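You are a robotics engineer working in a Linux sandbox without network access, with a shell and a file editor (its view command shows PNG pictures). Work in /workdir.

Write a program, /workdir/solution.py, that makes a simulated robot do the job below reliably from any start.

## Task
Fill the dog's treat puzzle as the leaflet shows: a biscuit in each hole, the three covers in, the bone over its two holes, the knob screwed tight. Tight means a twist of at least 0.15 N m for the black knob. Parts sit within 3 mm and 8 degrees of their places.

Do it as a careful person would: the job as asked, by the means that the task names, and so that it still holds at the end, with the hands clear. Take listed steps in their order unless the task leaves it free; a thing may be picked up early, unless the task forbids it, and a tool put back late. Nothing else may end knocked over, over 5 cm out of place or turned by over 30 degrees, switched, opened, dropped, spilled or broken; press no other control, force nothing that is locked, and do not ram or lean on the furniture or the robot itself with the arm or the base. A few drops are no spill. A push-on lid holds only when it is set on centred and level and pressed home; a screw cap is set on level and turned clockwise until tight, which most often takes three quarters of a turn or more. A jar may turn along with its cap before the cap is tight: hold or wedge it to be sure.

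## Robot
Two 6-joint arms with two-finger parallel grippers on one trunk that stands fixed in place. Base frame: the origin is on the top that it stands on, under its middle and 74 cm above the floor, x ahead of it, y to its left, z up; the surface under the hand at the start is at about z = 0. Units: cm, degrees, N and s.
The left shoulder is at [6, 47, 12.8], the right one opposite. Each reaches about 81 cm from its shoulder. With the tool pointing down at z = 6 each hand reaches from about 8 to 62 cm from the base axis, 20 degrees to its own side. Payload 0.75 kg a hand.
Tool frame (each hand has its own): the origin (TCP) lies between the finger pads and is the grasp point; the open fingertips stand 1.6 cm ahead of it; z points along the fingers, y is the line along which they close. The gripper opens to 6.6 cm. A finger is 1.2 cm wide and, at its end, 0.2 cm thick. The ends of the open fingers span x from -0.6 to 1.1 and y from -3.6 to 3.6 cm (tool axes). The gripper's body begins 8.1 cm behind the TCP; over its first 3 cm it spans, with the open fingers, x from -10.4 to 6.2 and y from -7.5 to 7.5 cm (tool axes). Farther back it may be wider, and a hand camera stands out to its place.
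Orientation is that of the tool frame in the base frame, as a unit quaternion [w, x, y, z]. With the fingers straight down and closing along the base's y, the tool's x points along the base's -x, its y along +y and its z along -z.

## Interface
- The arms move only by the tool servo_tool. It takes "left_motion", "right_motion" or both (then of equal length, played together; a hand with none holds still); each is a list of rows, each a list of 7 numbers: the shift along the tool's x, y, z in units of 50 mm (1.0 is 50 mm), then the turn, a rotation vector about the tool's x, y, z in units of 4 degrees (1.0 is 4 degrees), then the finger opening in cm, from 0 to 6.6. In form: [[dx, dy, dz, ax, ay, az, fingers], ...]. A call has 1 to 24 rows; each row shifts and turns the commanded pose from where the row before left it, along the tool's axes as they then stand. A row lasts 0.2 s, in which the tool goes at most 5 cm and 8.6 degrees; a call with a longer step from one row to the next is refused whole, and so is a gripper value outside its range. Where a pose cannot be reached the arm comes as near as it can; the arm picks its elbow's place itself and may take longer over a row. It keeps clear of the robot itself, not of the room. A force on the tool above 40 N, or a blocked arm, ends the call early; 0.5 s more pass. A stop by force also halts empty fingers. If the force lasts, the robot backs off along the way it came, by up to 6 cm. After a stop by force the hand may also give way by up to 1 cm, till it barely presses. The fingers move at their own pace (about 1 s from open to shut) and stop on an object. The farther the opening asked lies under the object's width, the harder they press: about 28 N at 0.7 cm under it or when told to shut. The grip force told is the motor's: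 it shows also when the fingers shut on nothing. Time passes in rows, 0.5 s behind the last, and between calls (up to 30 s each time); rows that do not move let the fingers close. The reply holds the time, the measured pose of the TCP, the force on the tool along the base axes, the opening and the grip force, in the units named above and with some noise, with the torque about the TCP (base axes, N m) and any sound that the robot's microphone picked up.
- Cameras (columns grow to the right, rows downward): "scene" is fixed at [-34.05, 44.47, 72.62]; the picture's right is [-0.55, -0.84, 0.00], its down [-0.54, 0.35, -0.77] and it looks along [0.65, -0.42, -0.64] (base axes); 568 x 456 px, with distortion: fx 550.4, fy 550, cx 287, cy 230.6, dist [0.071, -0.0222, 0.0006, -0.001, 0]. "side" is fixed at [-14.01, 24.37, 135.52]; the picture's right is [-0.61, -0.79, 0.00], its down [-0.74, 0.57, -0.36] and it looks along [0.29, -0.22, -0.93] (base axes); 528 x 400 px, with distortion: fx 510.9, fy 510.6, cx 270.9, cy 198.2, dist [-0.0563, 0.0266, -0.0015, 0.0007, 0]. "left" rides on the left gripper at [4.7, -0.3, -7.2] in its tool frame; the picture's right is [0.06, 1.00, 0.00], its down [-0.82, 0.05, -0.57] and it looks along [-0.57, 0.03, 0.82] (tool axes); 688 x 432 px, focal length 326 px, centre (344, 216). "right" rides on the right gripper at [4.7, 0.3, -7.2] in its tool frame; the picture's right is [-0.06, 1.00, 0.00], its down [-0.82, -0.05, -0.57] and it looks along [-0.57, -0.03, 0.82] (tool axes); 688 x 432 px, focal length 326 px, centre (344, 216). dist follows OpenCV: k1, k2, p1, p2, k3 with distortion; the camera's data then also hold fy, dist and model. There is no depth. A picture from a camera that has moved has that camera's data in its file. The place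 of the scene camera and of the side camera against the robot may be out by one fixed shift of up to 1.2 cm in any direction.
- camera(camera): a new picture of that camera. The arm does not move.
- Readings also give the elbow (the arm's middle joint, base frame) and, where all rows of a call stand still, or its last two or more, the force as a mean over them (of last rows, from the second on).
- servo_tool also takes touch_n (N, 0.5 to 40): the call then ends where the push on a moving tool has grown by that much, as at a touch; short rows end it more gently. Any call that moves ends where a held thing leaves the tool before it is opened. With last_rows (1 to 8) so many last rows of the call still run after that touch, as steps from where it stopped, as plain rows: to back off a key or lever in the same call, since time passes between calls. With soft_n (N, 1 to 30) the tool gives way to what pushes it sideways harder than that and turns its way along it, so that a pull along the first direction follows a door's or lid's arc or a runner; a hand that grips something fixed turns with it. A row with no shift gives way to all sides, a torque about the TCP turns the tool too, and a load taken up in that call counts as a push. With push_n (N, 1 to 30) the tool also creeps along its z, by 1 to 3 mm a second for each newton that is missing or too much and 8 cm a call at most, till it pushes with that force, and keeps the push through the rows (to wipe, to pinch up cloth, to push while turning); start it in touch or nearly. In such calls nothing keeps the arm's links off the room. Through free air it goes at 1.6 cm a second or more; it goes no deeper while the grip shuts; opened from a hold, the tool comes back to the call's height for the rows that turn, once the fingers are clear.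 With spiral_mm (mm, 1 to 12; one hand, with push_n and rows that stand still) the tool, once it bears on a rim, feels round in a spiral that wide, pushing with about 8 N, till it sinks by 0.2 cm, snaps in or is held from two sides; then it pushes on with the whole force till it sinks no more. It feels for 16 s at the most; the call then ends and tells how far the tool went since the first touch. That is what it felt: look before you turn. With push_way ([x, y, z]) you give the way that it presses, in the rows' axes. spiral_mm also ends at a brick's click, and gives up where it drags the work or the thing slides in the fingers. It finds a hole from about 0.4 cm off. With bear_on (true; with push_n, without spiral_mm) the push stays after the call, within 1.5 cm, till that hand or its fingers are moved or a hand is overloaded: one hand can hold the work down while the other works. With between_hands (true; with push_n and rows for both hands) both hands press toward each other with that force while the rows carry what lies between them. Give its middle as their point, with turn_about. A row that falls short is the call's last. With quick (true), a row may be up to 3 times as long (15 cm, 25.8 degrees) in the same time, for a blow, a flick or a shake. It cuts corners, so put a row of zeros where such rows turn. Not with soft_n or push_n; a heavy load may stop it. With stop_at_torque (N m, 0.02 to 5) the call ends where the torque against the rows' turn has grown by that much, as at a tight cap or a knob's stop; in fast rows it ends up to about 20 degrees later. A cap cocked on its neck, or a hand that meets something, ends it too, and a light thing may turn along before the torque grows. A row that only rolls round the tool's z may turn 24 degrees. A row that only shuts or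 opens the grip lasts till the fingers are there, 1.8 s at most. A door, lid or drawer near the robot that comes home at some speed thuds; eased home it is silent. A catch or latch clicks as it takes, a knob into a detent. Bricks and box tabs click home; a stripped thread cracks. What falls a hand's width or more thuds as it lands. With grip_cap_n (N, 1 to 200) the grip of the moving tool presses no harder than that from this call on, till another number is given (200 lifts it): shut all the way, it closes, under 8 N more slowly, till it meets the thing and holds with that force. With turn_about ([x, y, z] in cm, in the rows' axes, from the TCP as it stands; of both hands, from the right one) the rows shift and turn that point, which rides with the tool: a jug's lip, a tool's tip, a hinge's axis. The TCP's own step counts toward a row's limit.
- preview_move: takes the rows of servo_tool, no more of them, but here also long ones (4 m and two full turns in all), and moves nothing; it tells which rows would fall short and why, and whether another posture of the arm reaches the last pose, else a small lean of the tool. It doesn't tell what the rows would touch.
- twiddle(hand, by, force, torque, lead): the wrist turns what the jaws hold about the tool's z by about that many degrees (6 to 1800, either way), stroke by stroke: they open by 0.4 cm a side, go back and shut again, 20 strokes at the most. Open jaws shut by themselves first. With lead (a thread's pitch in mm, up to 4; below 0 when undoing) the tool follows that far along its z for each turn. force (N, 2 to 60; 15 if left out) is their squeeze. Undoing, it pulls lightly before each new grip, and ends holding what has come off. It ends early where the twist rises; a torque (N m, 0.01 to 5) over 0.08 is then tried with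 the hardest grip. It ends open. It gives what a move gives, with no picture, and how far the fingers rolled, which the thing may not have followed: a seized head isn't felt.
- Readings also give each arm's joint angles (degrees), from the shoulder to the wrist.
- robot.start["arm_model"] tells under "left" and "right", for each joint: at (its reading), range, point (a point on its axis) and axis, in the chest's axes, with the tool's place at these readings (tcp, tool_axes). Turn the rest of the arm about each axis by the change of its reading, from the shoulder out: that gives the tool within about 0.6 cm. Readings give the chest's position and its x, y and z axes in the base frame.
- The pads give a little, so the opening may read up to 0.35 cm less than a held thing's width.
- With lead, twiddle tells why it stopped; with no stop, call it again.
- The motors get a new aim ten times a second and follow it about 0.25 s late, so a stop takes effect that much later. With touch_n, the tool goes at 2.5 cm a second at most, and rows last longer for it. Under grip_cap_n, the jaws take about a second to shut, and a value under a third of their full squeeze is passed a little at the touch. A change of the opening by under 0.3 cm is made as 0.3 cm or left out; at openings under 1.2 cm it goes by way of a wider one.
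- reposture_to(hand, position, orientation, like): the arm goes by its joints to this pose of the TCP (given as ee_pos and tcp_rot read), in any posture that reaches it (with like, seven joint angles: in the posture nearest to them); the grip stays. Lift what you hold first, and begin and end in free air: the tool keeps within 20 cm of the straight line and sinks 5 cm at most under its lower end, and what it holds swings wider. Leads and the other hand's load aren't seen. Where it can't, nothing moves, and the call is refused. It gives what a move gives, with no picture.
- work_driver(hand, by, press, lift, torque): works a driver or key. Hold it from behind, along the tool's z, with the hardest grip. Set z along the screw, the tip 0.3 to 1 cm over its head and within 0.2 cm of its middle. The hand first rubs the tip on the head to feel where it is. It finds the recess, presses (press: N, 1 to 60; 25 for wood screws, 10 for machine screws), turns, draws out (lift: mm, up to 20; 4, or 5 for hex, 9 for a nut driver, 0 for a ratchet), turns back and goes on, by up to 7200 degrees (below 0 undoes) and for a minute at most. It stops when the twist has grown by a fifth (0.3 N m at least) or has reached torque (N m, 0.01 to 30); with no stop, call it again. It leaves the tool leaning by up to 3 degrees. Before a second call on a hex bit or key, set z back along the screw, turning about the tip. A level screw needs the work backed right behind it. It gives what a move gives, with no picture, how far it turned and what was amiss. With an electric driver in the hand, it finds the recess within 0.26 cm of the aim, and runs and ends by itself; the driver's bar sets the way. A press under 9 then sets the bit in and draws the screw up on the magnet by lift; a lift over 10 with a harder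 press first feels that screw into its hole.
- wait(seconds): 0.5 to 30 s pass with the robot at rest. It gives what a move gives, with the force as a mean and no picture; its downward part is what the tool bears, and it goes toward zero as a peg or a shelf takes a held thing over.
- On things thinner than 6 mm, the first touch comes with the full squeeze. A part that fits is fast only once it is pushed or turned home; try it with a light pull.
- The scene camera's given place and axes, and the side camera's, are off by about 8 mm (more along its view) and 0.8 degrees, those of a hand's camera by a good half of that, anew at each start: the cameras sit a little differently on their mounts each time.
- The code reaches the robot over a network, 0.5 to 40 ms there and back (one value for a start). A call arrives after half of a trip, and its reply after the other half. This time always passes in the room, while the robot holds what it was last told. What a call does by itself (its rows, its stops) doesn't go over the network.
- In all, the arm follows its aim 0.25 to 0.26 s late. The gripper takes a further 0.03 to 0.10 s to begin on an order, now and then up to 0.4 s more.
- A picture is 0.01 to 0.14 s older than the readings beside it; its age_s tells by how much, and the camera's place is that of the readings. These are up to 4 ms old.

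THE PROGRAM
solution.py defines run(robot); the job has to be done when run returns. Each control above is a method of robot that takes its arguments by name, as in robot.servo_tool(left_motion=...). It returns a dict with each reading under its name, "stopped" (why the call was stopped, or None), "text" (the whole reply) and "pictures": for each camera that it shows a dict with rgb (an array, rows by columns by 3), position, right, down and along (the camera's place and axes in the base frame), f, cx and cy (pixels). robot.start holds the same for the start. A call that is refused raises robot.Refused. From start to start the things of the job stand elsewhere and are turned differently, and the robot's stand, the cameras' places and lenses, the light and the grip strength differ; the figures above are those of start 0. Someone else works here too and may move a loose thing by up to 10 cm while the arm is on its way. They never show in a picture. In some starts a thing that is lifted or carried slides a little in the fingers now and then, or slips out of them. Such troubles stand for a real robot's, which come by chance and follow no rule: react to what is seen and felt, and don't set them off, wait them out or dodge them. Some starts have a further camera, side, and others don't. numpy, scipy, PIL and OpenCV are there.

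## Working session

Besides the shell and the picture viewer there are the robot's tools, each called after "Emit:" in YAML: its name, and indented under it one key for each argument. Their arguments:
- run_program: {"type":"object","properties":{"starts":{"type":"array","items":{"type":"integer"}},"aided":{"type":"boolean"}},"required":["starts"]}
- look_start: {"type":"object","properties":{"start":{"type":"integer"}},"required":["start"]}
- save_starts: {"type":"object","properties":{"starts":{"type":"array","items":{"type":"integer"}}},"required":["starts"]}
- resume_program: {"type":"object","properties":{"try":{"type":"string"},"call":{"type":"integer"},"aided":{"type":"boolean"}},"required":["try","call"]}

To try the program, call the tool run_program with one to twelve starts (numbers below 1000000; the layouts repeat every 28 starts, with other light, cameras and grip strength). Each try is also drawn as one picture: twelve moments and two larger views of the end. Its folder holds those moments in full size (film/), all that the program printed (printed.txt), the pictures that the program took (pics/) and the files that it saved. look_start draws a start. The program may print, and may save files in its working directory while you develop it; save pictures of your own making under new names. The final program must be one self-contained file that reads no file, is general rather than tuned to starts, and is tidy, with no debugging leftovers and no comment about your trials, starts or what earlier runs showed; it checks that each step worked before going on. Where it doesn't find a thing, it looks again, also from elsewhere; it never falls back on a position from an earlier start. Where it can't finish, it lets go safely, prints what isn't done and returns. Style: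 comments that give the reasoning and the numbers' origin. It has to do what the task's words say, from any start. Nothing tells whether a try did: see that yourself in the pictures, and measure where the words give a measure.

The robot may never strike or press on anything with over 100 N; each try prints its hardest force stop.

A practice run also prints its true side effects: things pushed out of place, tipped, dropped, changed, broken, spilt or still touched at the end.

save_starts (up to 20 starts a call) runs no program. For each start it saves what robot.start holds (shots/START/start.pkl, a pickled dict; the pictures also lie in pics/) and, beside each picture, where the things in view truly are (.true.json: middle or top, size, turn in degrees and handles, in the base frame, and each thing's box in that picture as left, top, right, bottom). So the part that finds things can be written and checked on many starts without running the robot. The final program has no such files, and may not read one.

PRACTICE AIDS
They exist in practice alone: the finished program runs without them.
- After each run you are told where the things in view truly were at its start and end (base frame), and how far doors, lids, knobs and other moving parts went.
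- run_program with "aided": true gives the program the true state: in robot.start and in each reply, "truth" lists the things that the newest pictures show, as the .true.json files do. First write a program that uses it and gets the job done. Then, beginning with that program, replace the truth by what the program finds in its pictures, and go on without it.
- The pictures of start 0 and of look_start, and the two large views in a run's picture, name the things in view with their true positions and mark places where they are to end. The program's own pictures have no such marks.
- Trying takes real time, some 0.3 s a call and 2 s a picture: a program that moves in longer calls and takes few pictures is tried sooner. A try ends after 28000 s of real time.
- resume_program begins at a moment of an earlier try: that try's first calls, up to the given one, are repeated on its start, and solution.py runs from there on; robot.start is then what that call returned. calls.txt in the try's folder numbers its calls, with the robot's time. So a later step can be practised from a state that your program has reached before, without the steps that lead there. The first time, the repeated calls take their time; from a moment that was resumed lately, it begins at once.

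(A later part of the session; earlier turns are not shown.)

```bash
cd /workdir; cmp solution.py dev/sol_v1.py && echo same
ls runs/026_start48 runs/026_start48/film; ls runs/026_start48/pics | tail -5; tail -12 runs/026_start48/calls.txt | cut -c1-220
```

```text
same
runs/026_start48:
calls.txt
film
film.png
pics
printed.txt
solution.py

runs/026_start48/film:
00_0s.png
01_32s.png
02_63s.png
03_98s.png
04_125s.png
05_160s.png
06_209s.png
07_263s.png
08_333s.png
09_417s.png
10_526s.png
11_625s.png
435_left.png
453_left.json
453_left.png
455_left.json
455_left.png
401 604.9 s servo_tool
402 605.8 s servo_tool
403 606.8 s servo_tool
404 607.9 s servo_tool
405 609.4 s servo_tool
406 610.8 s servo_tool
407 616.1 s servo_tool
408 616.9 s servo_tool
409 616.9 s camera
410 620.1 s servo_tool
411 620.1 s camera
412 624.6 s servo_tool
```

View /workdir/runs/026_start48/film.png

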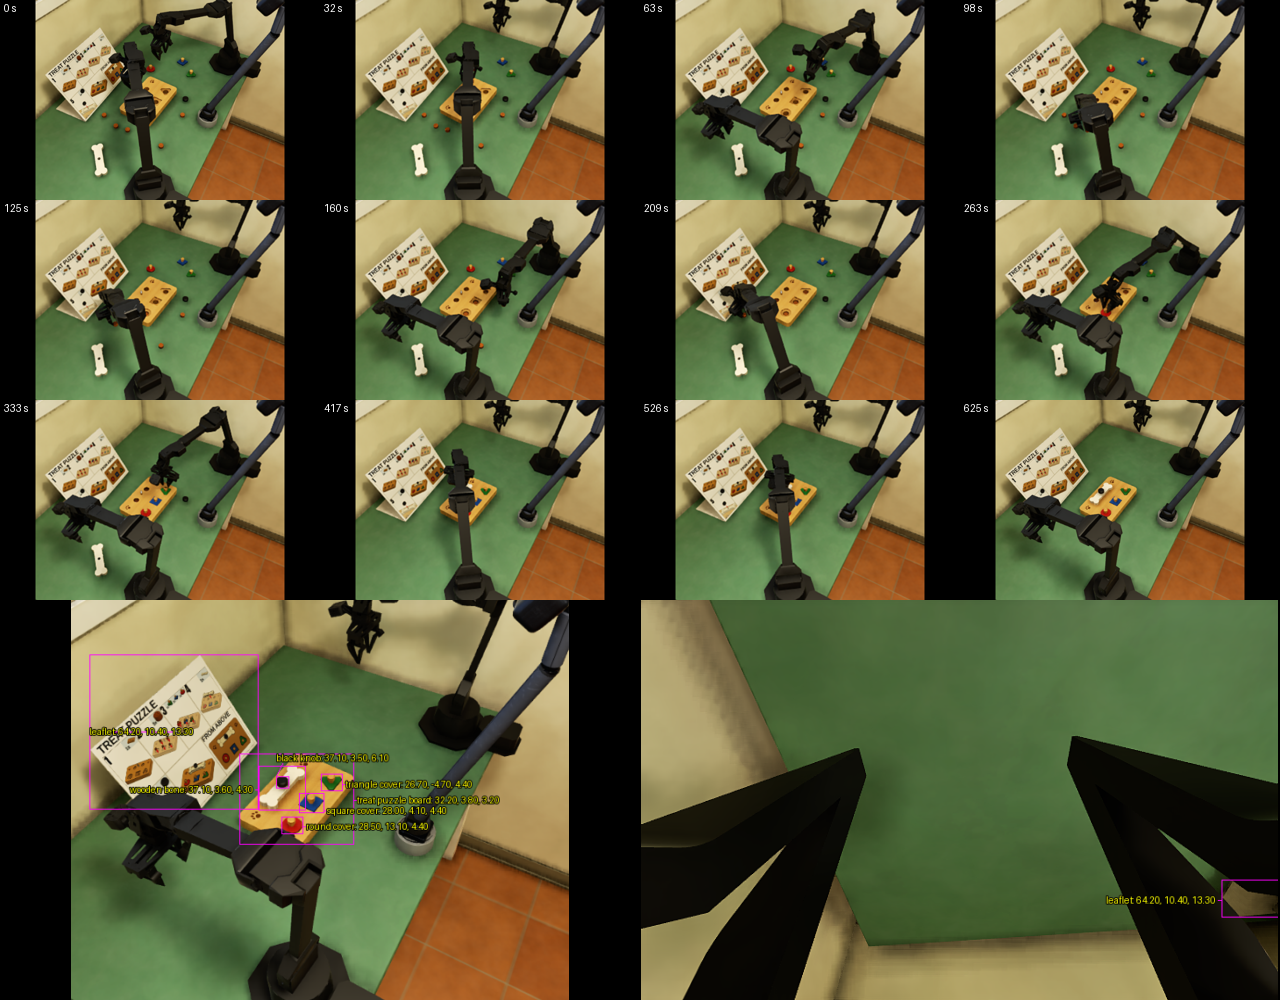

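```bash
cd /workdir; cmp solution.py dev/sol_v1.py && echo same; ls runs | tail -15
```

```text
same
024_start27
024_start4
025_start0
026_start42
026_start44
026_start48
026_start51
026_start56
026_start57
026_start58
026_start59
026_start60
026_start63
026_start64
026_start66
```

View /workdir/runs/026_start57/film.png

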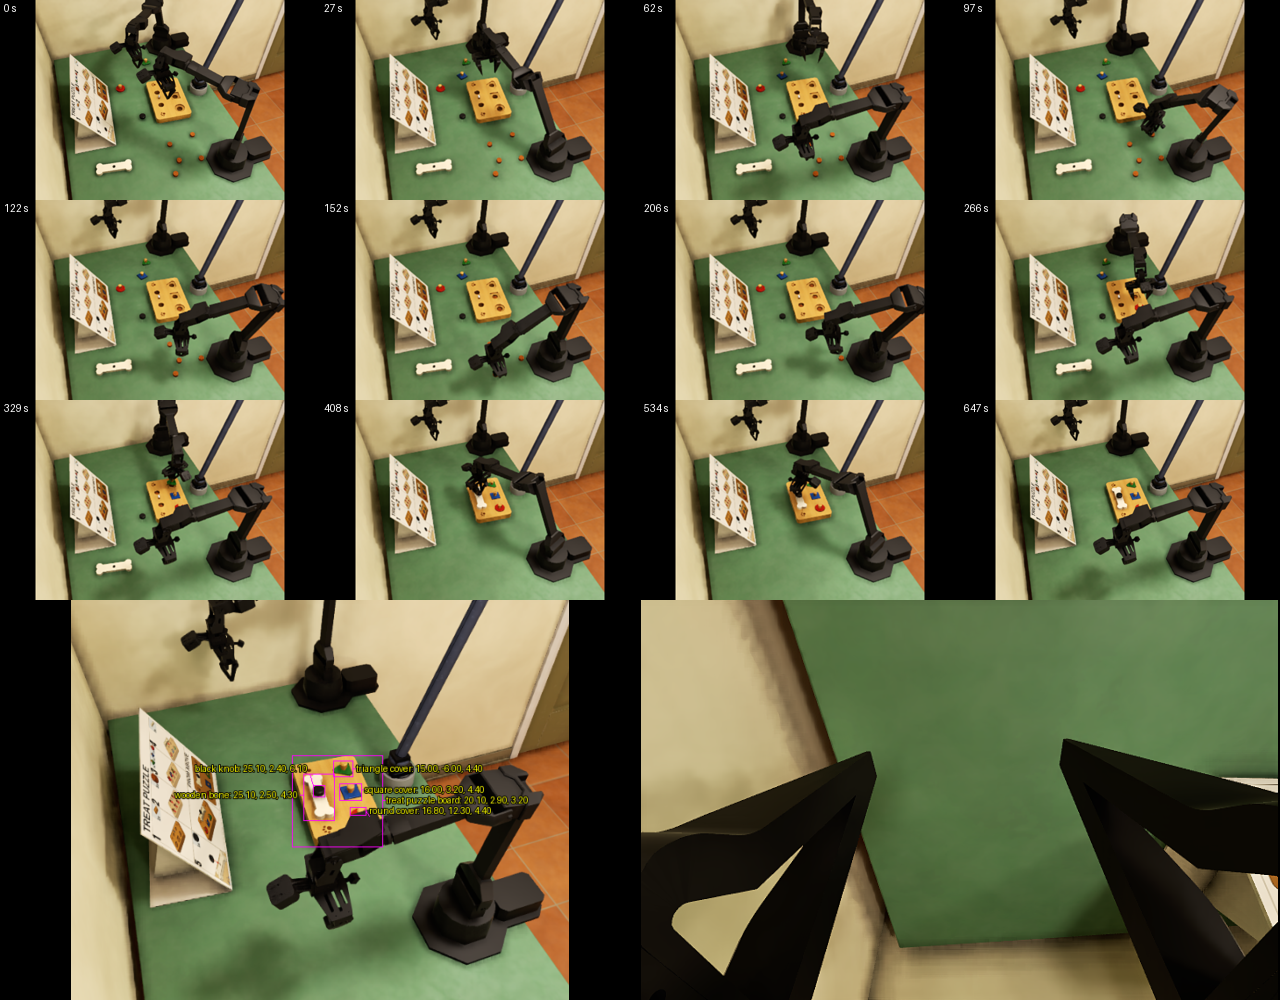

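View /workdir/runs/026_start59/film.png

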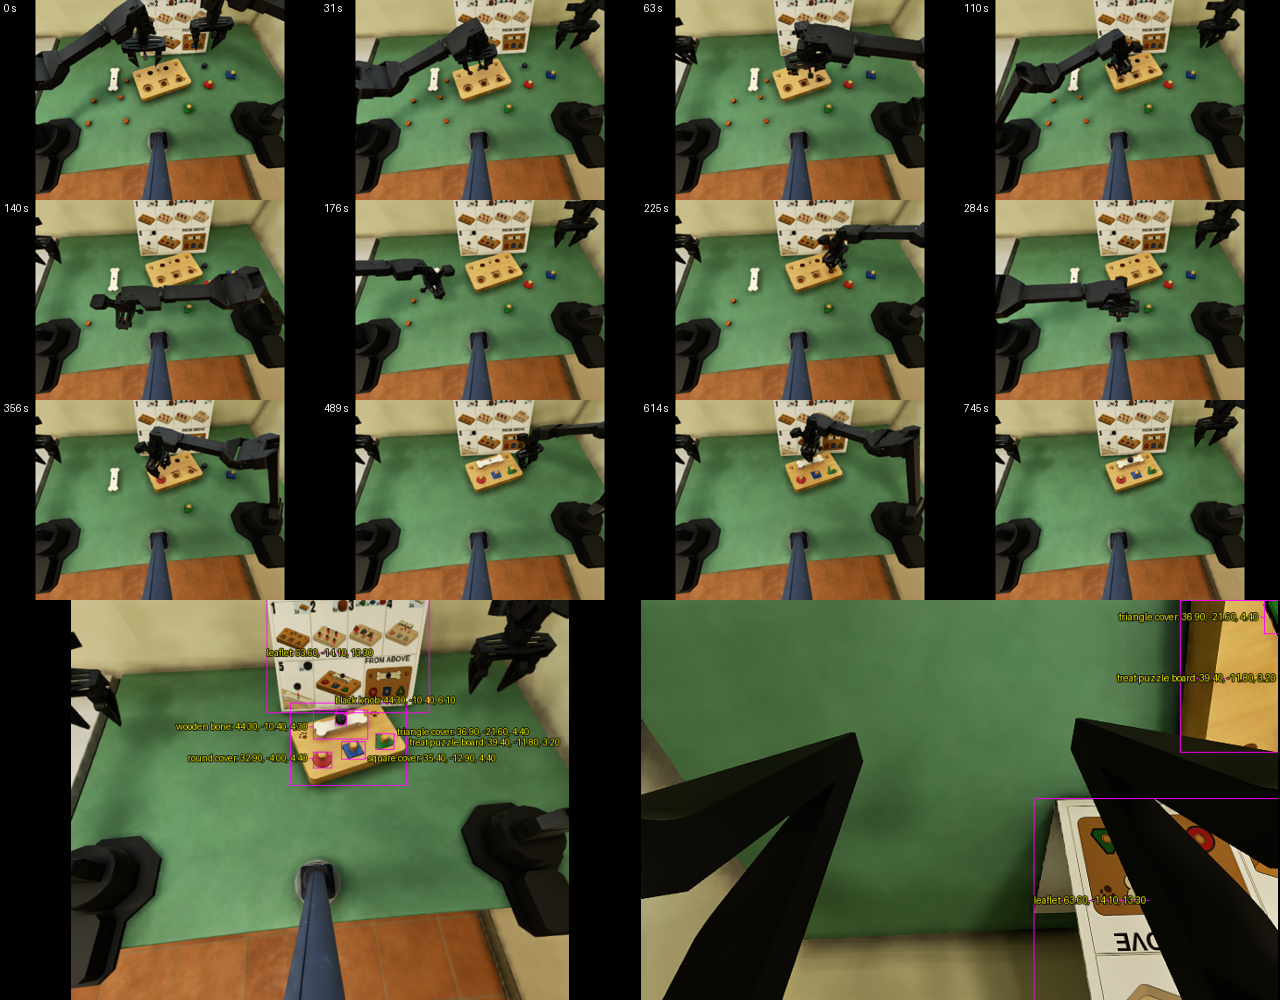

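View /workdir/runs/026_start66/film.png

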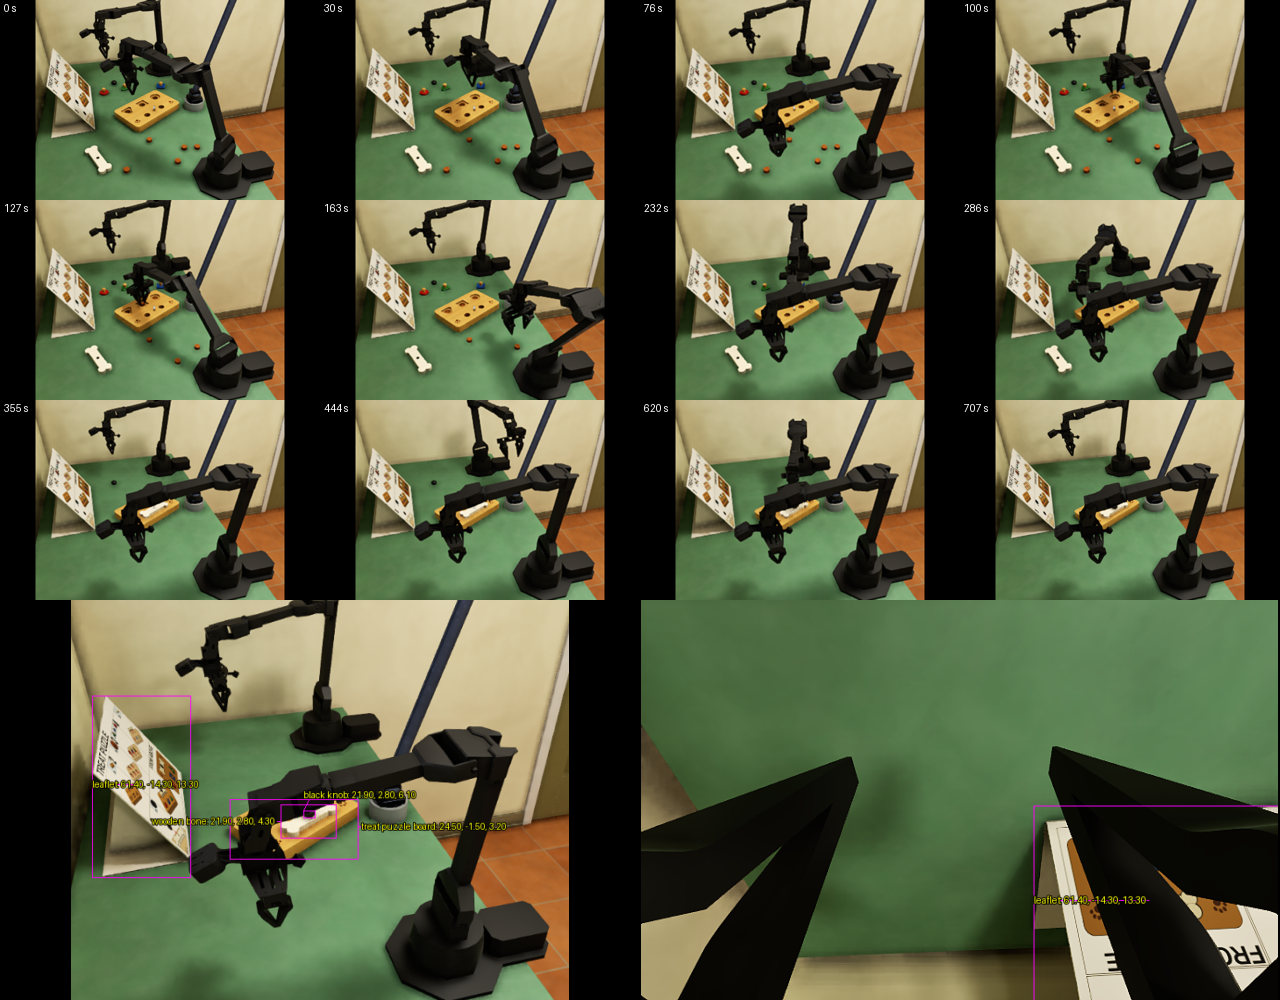

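```bash
cd /workdir/dev/src; wc -l *.py; cat 00_header.py 10_geometry.py 20_shapes.py 25_things.py
```

```text
    12 00_header.py
   167 10_geometry.py
   154 20_shapes.py
   145 25_things.py
   225 30_vision.py
   193 40_arm.py
    92 50_calibration.py
   286 60_scene.py
   294 70_plan.py
   593 80_job.py
  2161 total
"""Fills the dog's treat puzzle: five biscuits, three covers, the bone, and the knob screwed tight.

The parts have about a millimetre of play in their seats, while the arms' readings are off by
several. So the program
 1. calibrates both arms and their hand cameras on pictures of the board and of the fingers,
 2. finds each part by fitting the edges of its known shape to a picture, afresh before each grip,
 3. measures the held part and the board in one picture, and sets the part in by short shifts,
    feeling for the rim,
 4. screws the knob down stroke by stroke, until the wrist reads well over the asked twist.
Each step is checked in a picture. One that went wrong is tried afresh from what can be seen then.
"""

import collections
import copy
import functools
import itertools

import cv2
import numpy as np
from numpy.linalg import inv, norm
from scipy.interpolate import RegularGridInterpolator
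from scipy.optimize import least_squares
from scipy.spatial.transform import Rotation

# ---------------------------------------------------------------------------
# Rigid motions. Lengths are in cm and angles in degrees throughout.
# ---------------------------------------------------------------------------

UP = np.array([0.0, 0.0, 1.0])


def rot_x(angle):
    c, s = np.cos(np.radians(angle)), np.sin(np.radians(angle))
    return np.array([[1, 0, 0], [0, c, -s], [0, s, c]])


def rot_y(angle):
    c, s = np.cos(np.radians(angle)), np.sin(np.radians(angle))
    return np.array([[c, 0, s], [0, 1, 0], [-s, 0, c]])


def rot_z(angle):
    c, s = np.cos(np.radians(angle)), np.sin(np.radians(angle))
    return np.array([[c, -s, 0], [s, c, 0], [0, 0, 1]])


def rot_from_vector(vector):
    return cv2.Rodrigues(np.radians(np.asarray(vector, float)))[0]


def vector_from_rot(rot):
    return np.degrees(Rotation.from_matrix(rot).as_rotvec())


def pose(rot=np.eye(3), place=(0, 0, 0)):
    result = np.eye(4)
    result[:3, :3], result[:3, 3] = rot, place
    return result


def upright(x, y, z=0.0, yaw=0.0):
    return pose(rot_z(yaw), (x, y, z))


def moved(frame, shift):
    """The pose shifted along the base axes."""
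    return pose(frame[:3, :3], frame[:3, 3] + shift)


def carry(frame, points):
    return np.asarray(points) @ frame[:3, :3].T + frame[:3, 3]


def nudged(frame, step):
    """The pose after a step (shift, rotation vector) in its own axes."""
    return frame @ pose(rot_from_vector(step[3:]), step[:3])


def step_between(first, second):
    change = inv(first) @ second
    return np.r_[change[:3, 3], vector_from_rot(change[:3, :3])]


def yaw_of(frame):
    return np.degrees(np.arctan2(frame[1, 0] - frame[0, 1], frame[0, 0] + frame[1, 1]))


def lean_of(frame):
    return np.degrees(np.arccos(np.clip(frame[2, 2], -1, 1)))


def levelled(frame):
    return upright(*frame[:3, 3], yaw_of(frame))


def pivoted(frame, rot, point):
    """The pose turned about a point; rot and point are in the axes that the pose is given in."""
    return pose(rot, point - rot @ point) @ frame


def wrap(angle, period=360.0):
    return (angle + period / 2) % period - period / 2


def apart(first, second):
    """Distance of two poses, seen from above."""
    return norm(first[:2, 3] - second[:2, 3])


def ramp(value, low, high):
    return np.clip((value - low) / (high - low), 0, 1)


def unit(vectors):
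    return vectors / (norm(vectors, axis=-1, keepdims=True) + 1e-12)


# ---------------------------------------------------------------------------
# The arms. Link lengths and joint ranges are those of robot.start["arm_model"].
# ---------------------------------------------------------------------------

SHOULDER = {"left": np.array([6.0, 47.0, 12.8]), "right": np.array([6.0, -47.0, 12.8])}
UPPER_ARM = np.array([5.95, 0.0, 30.0])
FOREARM = 30.0
WRIST_TO_TCP = 19.97
JOINT_LOW = np.array([-175.0, -104.0, 2.0, -175.0, -105.0, -175.0])
JOINT_HIGH = np.array([175.0, 70.0, 178.0, 175.0, 126.0, 175.0])


def arm_chain(side, q):
    """Elbow, wrist and tool pose at the joint angles q."""
    upper = rot_z(q[0]) @ rot_y(q[1])
    fore = upper @ rot_y(q[2])
    tool = fore @ rot_z(q[3]) @ rot_y(q[4]) @ rot_z(q[5])
    elbow = SHOULDER[side] + upper @ UPPER_ARM
    wrist = elbow + FOREARM * fore[:, 2]
    return elbow, wrist, pose(tool, wrist + WRIST_TO_TCP * tool[:, 2])


def forward(side, q):
    return arm_chain(side, q)[2]


def point_rates(side, q, point=(0, 0, 0)):
    """How far a point of the tool goes for a degree of each joint (3 x 6)."""
    here = carry(forward(side, q), point)
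    return np.array([carry(forward(side, q + change), point) - here for change in 0.01 * np.eye(6)]).T / 0.01


def backward(side, tool):
    """Joint angles (elbow up) for a tool pose, or None where it is out of reach."""
    wrist = tool[:3, 3] - WRIST_TO_TCP * tool[:3, 2] - SHOULDER[side]
    upper, crank = norm(UPPER_ARM), np.arctan2(UPPER_ARM[0], UPPER_ARM[2])
    cosine = (wrist @ wrist - upper**2 - FOREARM**2) / (2 * upper * FOREARM)
    if abs(cosine) > 1:
        return None
    bend = np.arccos(cosine)
    pitch = np.arctan2(norm(wrist[:2]), wrist[2])
    pitch -= np.arctan2(FOREARM * np.sin(bend), upper + FOREARM * cosine)
    q = np.degrees([np.arctan2(wrist[1], wrist[0]), pitch - crank, bend + crank])
    rest = (rot_z(q[0]) @ rot_y(q[1] + q[2])).T @ tool[:3, :3]
    hand = [np.arctan2(rest[1, 2], rest[0, 2]), np.arccos(np.clip(rest[2, 2], -1, 1)),
            np.arctan2(rest[2, 1], -rest[2, 0])]
    return np.r_[q, np.degrees(hand)]


def hand_pose(place, yaw, tilt=0.0):
    """Fingers down and closing level; tilt swings them forward, towards the heading yaw."""
    return pose(rot_z(yaw) @ rot_y(180 - tilt), place)


def nearest_side(place):
    return "left" if place[1] > 0 else "right"


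def heading(side, place):
    """The yaw at which the hand faces away from its shoulder."""
    away = np.asarray(place)[:2] - SHOULDER[side][:2]
    return np.degrees(np.arctan2(away[1], away[0]))
# ---------------------------------------------------------------------------
# Shapes of the things, as the edges that a camera sees of them. The sizes were
# measured in close-up pictures. A part's origin is the middle of its underside.
# ---------------------------------------------------------------------------


def circle(radius, centre=(0, 0), count=36):
    turn = np.linspace(0, 2 * np.pi, count, endpoint=False)
    return np.c_[np.cos(turn), np.sin(turn)] * radius + centre


def rectangle(half_x, half_y):
    return np.array([[1, 1], [-1, 1], [-1, -1], [1, -1]]) * (half_x, half_y)


def blunt_triangle(to_side, to_corner):
    """Equilateral with cut corners, one of which points along +y."""
    half = (2 * to_side - to_corner) / np.sqrt(3)
    corner = np.array([[half, to_corner], [-half, to_corner]])
    return np.vstack([corner @ rot_z(turn)[:2, :2].T for turn in (0, 120, 240)])


def along_loop(loop, count):
    """Evenly spread points of an anticlockwise loop, and the outward normals there."""
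    sides = np.roll(loop, -1, 0) - loop
    starts = np.r_[0, np.cumsum(norm(sides, axis=1))]
    way = (np.arange(count) + 0.5) / count * starts[-1]
    side = np.searchsorted(starts, way) - 1
    along = unit(sides)[side]
    return loop[side] + along * (way - starts[side])[:, None], along[:, ::-1] * (1, -1)


def at_height(flat, height):
    return np.c_[flat, np.full(len(flat), height)]


class Shape:
    """Convex solids, and points on their edges and on marks on their faces.

    Each point knows the two faces that meet there. Where just one of them faces
    the camera it lies on the outline, at which the solid's colour ends. Where
    both do it lies on a crease, which shows as a step in shading.
    """

    def __init__(self):
        self.solids, self.colours, self.samples = [], [], {}

    def _add(self, colour, point, along, out, faces, crease=False, mark=False):
        if colour not in self.colours:
            self.colours.append(colour)
        count = len(point)
        new = dict(point=point, along=along, out=out,
                   first=np.broadcast_to(faces[0], (count, 3)),
                   second=np.broadcast_to(faces[1], (count, 3)),
                   colour=np.full(count, self.colours.index(colour)),
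                   crease=np.full(count, crease), mark=np.full(count, mark),
                   solid=np.full(count, len(self.solids) - 1))
        self.samples = {key: np.concatenate([self.samples.get(key, value[:0]), value])
                        for key, value in new.items()}

    def solid(self, colour, loop, profile, count, creases=()):
        """A prism on the loop; profile lists (inset, height) from the bottom up."""
        sides = unit(np.roll(loop, -1, 0) - loop)[:, ::-1] * (1, -1)
        before = np.roll(sides, 1, 0)
        mitre = (sides + before) / (1 + (sides * before).sum(1))[:, None]
        rings = [at_height(loop - inset * mitre, height) for inset, height in profile]
        slopes = unit(np.diff(np.array(profile, float), axis=0))[:, ::-1]
        slopes = np.vstack([(0, -1), slopes, (0, 1)])

        def face(outward, level):
            return at_height(outward * slopes[level, 0], slopes[level, 1])

        normals = np.vstack([face(sides, level) for level in range(len(slopes))])
        limits = (normals * np.vstack(rings[:1] + rings)).sum(1)
        distinct = slice(len(loop) - 1, 1 - len(loop))  # the two end faces come once per side
        self.solids.append((normals[distinct], limits[distinct], np.vstack(rings)))
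        if colour is None:
            return self
        for level, ring in enumerate(rings):
            flat, outward = along_loop(ring[:, :2], count)
            faces = face(outward, level), face(outward, level + 1)
            self._add(colour, at_height(flat, ring[0, 2]), at_height(outward[:, ::-1] * (-1, 1), 0),
                      faces[0] + faces[1], faces, crease=level in creases)
        for level in range(1, len(rings)):
            rise = rings[level] - rings[level - 1]
            faces = face(sides, level), face(before, level)
            for share in (0.25, 0.5, 0.75) if rise[0, 2] > 0.5 else ():
                self._add(colour, rings[level - 1] + share * rise, unit(rise), faces[0] + faces[1], faces)
        return self

    def mark(self, loop, height, count, cone=0.0):
        """A dark patch or hole on an upper face; with a cone it shows from steeply above only."""
        flat, outward = along_loop(loop, count)
        faces = at_height(outward * cone, 1), at_height(-outward * cone, 1)
        self._add("dark", at_height(flat, height), at_height(outward[:, ::-1] * (-1, 1), 0),
                  at_height(outward, 0), faces, mark=True)
        return self

    def finger_edge(self, start, end, out, count):
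        """An edge of a finger, which the hand's camera always sees from behind."""
        points = np.linspace(start, end, count + 4)[2:-2]
        self._add("finger", points, np.tile(unit(end - start), (count, 1)), np.tile(out, (count, 1)),
                  (-UP, -UP), mark=True)
        return self

    def above(self, height):
        """The shape without the edges under a height, which are hidden while it sits in a hole."""
        upper = copy.copy(self)
        upper.samples = {key: value[self.samples["point"][:, 2] > height] for key, value in self.samples.items()}
        return upper

    def joined(self, other, placed):
        """This shape and another, which stands at a pose in this one's frame, as one."""
        whole, added = Shape(), dict(other.samples)
        whole.colours = self.colours + other.colours
        whole.solids = self.solids + [(*planes, corners)
                                      for planes, corners in zip(other.planes_at(placed), other.corners_at(placed))]
        added.update({key: added[key] @ placed[:3, :3].T for key in ("along", "out", "first", "second")},
                     point=carry(placed, added["point"]), colour=added["colour"] + len(self.colours),
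                     solid=added["solid"] + len(self.solids))
        whole.samples = {key: np.concatenate([value, added[key]]) for key, value in self.samples.items()}
        return whole

    def corners_at(self, placed):
        return [carry(placed, corners) for _, _, corners in self.solids]

    def planes_at(self, placed, margin=0.0):
        """Each solid, grown by the margin, as the half-spaces normals @ point < limits."""
        turned = [(normals @ placed[:3, :3].T, limits) for normals, limits, _ in self.solids]
        return [(normals, limits + normals @ placed[:3, 3] + margin) for normals, limits in turned]

    def corners(self):
        return np.vstack([solid[2] for solid in self.solids])

    def seen_from(self, eye):
        """The samples that show from the eye, which is given in the shape's frame."""
        samples = self.samples
        rays = eye - samples["point"]
        first, second = ((rays * samples[key]).sum(1) > 0 for key in ("first", "second"))
        shows = np.where(first & second, samples["crease"] | samples["mark"],
                         (first != second) & ~samples["mark"])
        for number, (normals, limits, _) in enumerate(self.solids):
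            index = np.flatnonzero(shows & (samples["solid"] != number))
            # A ray is inside a convex solid between its last entry and its first exit;
            # 0.05 cm of margin also drops points that merely touch another solid.
            depth = limits + 0.05 - samples["point"][index] @ normals.T
            rate = rays[index] @ normals.T
            cross = depth / np.where(abs(rate) < 1e-9, 1e-9, rate)
            enter = np.where(rate < -1e-9, cross, 0).max(1, initial=0)
            leave = np.where(rate >= -1e-9, cross, 1).min(1, initial=1)
            shows[index[enter < leave]] = False
        seen = {key: samples[key][shows] for key in ("point", "along", "out", "colour", "mark")}
        seen["crease"] = (first & second & samples["crease"])[shows]
        return seen
FIRM = 200  # as a cap on the grip force: none, which leaves about 28 N


class Kind:
    """A sort of loose part and how it is gripped.

    colour: the map in which it is looked for. period: the turn after which it looks and fits the
    same (0 if round). width: what the fingers close on. tips: how high over its underside the
    fingertips end. squeeze: the grip force in N.
    """

    def __init__(self, name, shape, colour, period, width, tips, squeeze):
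        self.name, self.shape, self.colour, self.period = name, shape, colour, period
        self.width, self.tips, self.squeeze = width, tips, squeeze
        self.height = shape.corners()[:, 2].max()
        self.radius = norm(shape.corners()[:, :2], axis=1).max()
        self.footprint = cv2.contourArea(cv2.convexHull(shape.corners()[:, :2].astype(np.float32)))

    def lowest(self, placed):
        return carry(placed, self.shape.corners())[:, 2].min()

    def likenesses(self):
        """The turns that leave the part as it is; for a round one, every 10 degrees."""
        return np.arange(0, 360, self.period or 10)


def cover_kind(name, colour, plate, period):
    """A bevelled plate with a wooden handle; the fingers take the handle's 2.1 cm head."""
    shape = Shape().solid(colour, plate, [(0.08, 0), (0, 0.08), (0, 0.8), (0.1, 0.9)], 48, creases=(2,))
    shape.solid(None, circle(0.6, count=12), [(0, 0.9), (0, 1.92)], 0)
    shape.solid("wood", circle(1.05), [(0, 1.92), (0, 3.1), (0.3, 3.4)], 24, creases=(1, 2))
    return Kind(name, shape, colour, period, width=2.1, tips=1.7, squeeze=FIRM)


def bone_shape():
    shape = Shape().solid("white", rectangle(6.4, 1.8), [(0, 0), (0, 1.6)], 90, creases=(1,))
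    shape.mark(circle(0.63), 1.6, 20)
    for lobe in rectangle(6.4, 1.2):
        shape.solid("white", circle(1.5, lobe, 24), [(0, 0), (0, 1.6)], 20, creases=(1,))
    return shape


def knob_shape():
    shape = Shape().solid(None, circle(1.2, count=18), [(0, 0), (0, 0.67)], 0)
    return shape.solid("black", circle(1.59), [(0, 0.67), (0, 1.78), (0.29, 2.1)], 36, creases=(1, 2))


def biscuit_shape():
    profile = [(0.13, 0), (0, 0.13), (0, 1.31), (0.13, 1.5)]
    return Shape().solid("biscuit", circle(1.2), profile, 32, creases=(2, 3))


# A biscuit is held by its upper part, as there is no room for fingers beside it in a hole.
BISCUIT = Kind("biscuit", biscuit_shape(), "biscuit", 0, width=2.4, tips=0.65, squeeze=12)
ROUND_COVER = cover_kind("round cover", "red", circle(2.6), 0)
SQUARE_COVER = cover_kind("square cover", "blue", rectangle(2.4, 2.4), 90)
TRIANGLE_COVER = cover_kind("triangle cover", "green", blunt_triangle(2.0, 2.95), 120)
BONE = Kind("bone", bone_shape(), "white", 180, width=3.6, tips=0.5, squeeze=FIRM)
KNOB = Kind("knob", knob_shape(), "black", 0, width=3.2, tips=0.75, squeeze=FIRM)
KINDS = (ROUND_COVER, SQUARE_COVER, TRIANGLE_COVER, BONE, KNOB, BISCUIT)

# The board's frame has its origin in the middle of the top face, x along its length and y
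# towards the stud. Holes and recesses have a 0.15 cm chamfer.
BOARD_HALF = np.array([14.5, 9.5])
BOARD_TOP = 3.5
RECESS_DEPTH = 0.8
HOLE_DEPTH = 2.45
PLAIN_HOLES = ((-4.8, 5.0), (4.8, 5.0))
STUD = (0.0, 5.0)
STUD_HEIGHT = 2.9
THREAD_START = 2.33  # the knob slides down to here
PITCH = 0.125  # an M8 thread
RECESSES = {ROUND_COVER: ((-9.2, -4.2), circle(2.7)),
            SQUARE_COVER: ((0.0, -4.2), rectangle(2.5, 2.5)),
            TRIANGLE_COVER: ((9.2, -4.8), blunt_triangle(2.1, 3.05))}


def board_shape():
    quarters = [circle(1.8, corner, 16)[np.arange(4 * k, 4 * k + 5) % 16]
                for k, corner in enumerate(rectangle(*BOARD_HALF - 1.8))]
    shape = Shape().solid("wood", np.vstack(quarters), [(0, -3.2), (0, 0)], 130, creases=(1,))
    for hole in PLAIN_HOLES:
        shape.mark(circle(1.5, hole), -0.15, 28)
    for centre, outline in RECESSES.values():
        shape.mark(outline + centre, -0.15, 32).mark(circle(1.5, centre), -RECESS_DEPTH, 24, cone=1.0)
    for sign in (-1, 1):  # the two printed paws
        paw = upright(11.2 * sign, 4.95, 0, -20 * sign)
        blots = [(circle(1) * (0.68, 0.62), 12)]
        blots += [(circle(1) * (0.28, 0.37) + toe, 6)
                  for toe in ((0.42, 1.47), (-0.42, 1.47), (1.07, 0.81), (-1.07, 0.81))]
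        for loop, count in blots:
            shape.mark(carry(paw, at_height(loop, 0))[:, :2], 0, count)
    return shape.solid(None, circle(0.57, STUD, 10), [(0, 0), (0, STUD_HEIGHT)], 0)


BOARD = board_shape()

# The leaflet is an A3 sheet on a stand. Its frame lies on the table under the middle of the
# sheet's lower edge, with x pointing away from the reader; the sheet leans back by 27 degrees.
SHEET = Shape().solid("white", rectangle(14.85, 21.0), [(0, -0.05), (0, 0)], 120)
SHEET_IN_LEAFLET = pose(rot_y(-63), rot_y(-63) @ (14.85, 0, 0))
LEAFLET = Shape().solid(None, np.array([[0, 0], [19.3, 0], [13.5, 26.5]]), [(0, -21), (0, 21)], 0)
LEAFLET_UPRIGHT = pose(rot_x(90))

# The fingers in the tool frame, as the hand cameras show them: (x, y beyond the gap, z).
FINGER_OUTLINE = np.array([[1.72, 2.16, -2.7], [0.82, 0.18, 1.79], [0.82, 0.0, 1.79],
                           [-0.17, 0.0, 1.79], [-1.9, 0.48, -3.0]])
FINGER_HULL = np.array([[0.82, 0.0, 1.79], [-0.17, 0.0, 1.79], [0.82, 0.2, 1.79], [-0.17, 0.2, 1.79],
                        [1.0, 0.6, 0.85], [-0.5, 0.6, 0.85], [1.2, 1.0, -0.1], [-0.85, 1.0, -0.1],
                        [1.4, 1.4, -1.0], [-1.2, 1.4, -1.0], [1.8, 2.3, -3.0], [-1.9, 2.3, -3.0],
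                        [2.3, 3.6, -5.0], [-2.6, 3.6, -5.0]])
PAD = np.array([0.3, 0.0, 1.39])  # middle of the grip, 0.4 cm behind the fingertips
OPEN = 6.6


def both_fingers(points, gap):
    return [(points + (0, gap / 2, 0)) * (1, sign, 1) for sign in (1, -1)]


def finger_shape(gap):
    shape = Shape()
    for sign, (back, outer, near, far, root) in zip((1, -1), both_fingers(FINGER_OUTLINE, gap)):
        shape.finger_edge(0.6 * back + 0.4 * outer, outer, (0, sign, 1), 14)
        shape.finger_edge(near, far, (0, -sign, 0), 6).finger_edge(far, root, (0, -sign, 0), 16)
    return shape


def finger_screens(gap):
    """Two convex pieces per finger that cover what it hides, out to the picture's border."""
    inner = np.array([[-2.98, 0.78, -6.0]])
    wedge = np.vstack([FINGER_OUTLINE, inner])
    flank = np.vstack([FINGER_OUTLINE[:1], inner, FINGER_OUTLINE[:1] + (0, 9, 0), inner + (0, 9, 0)])
    return both_fingers(wedge, gap) + both_fingers(flank, gap)


def gripper_body():
    """Points on the gripper's body, as the robot's description gives it, and on the wrist.
    The robot itself keeps the ends of the fingers' rail 3 cm farther off than that."""
    rim = along_loop(rectangle(8.3, 7.5) + (-2.1, 0), 20)[0]
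    rim = np.vstack([rim, rectangle(8.3, 7.5) + (-2.1, 0), rectangle(4, 4), rectangle(2.5, 10.5)])
    wrist = [at_height(circle(5.0, count=8), z) for z in (-17, -21, -25)]
    return np.vstack([at_height(rim, -8.1), at_height(rim, -13.0)] + wrist)


GRIPPER_BODY = gripper_body()
```

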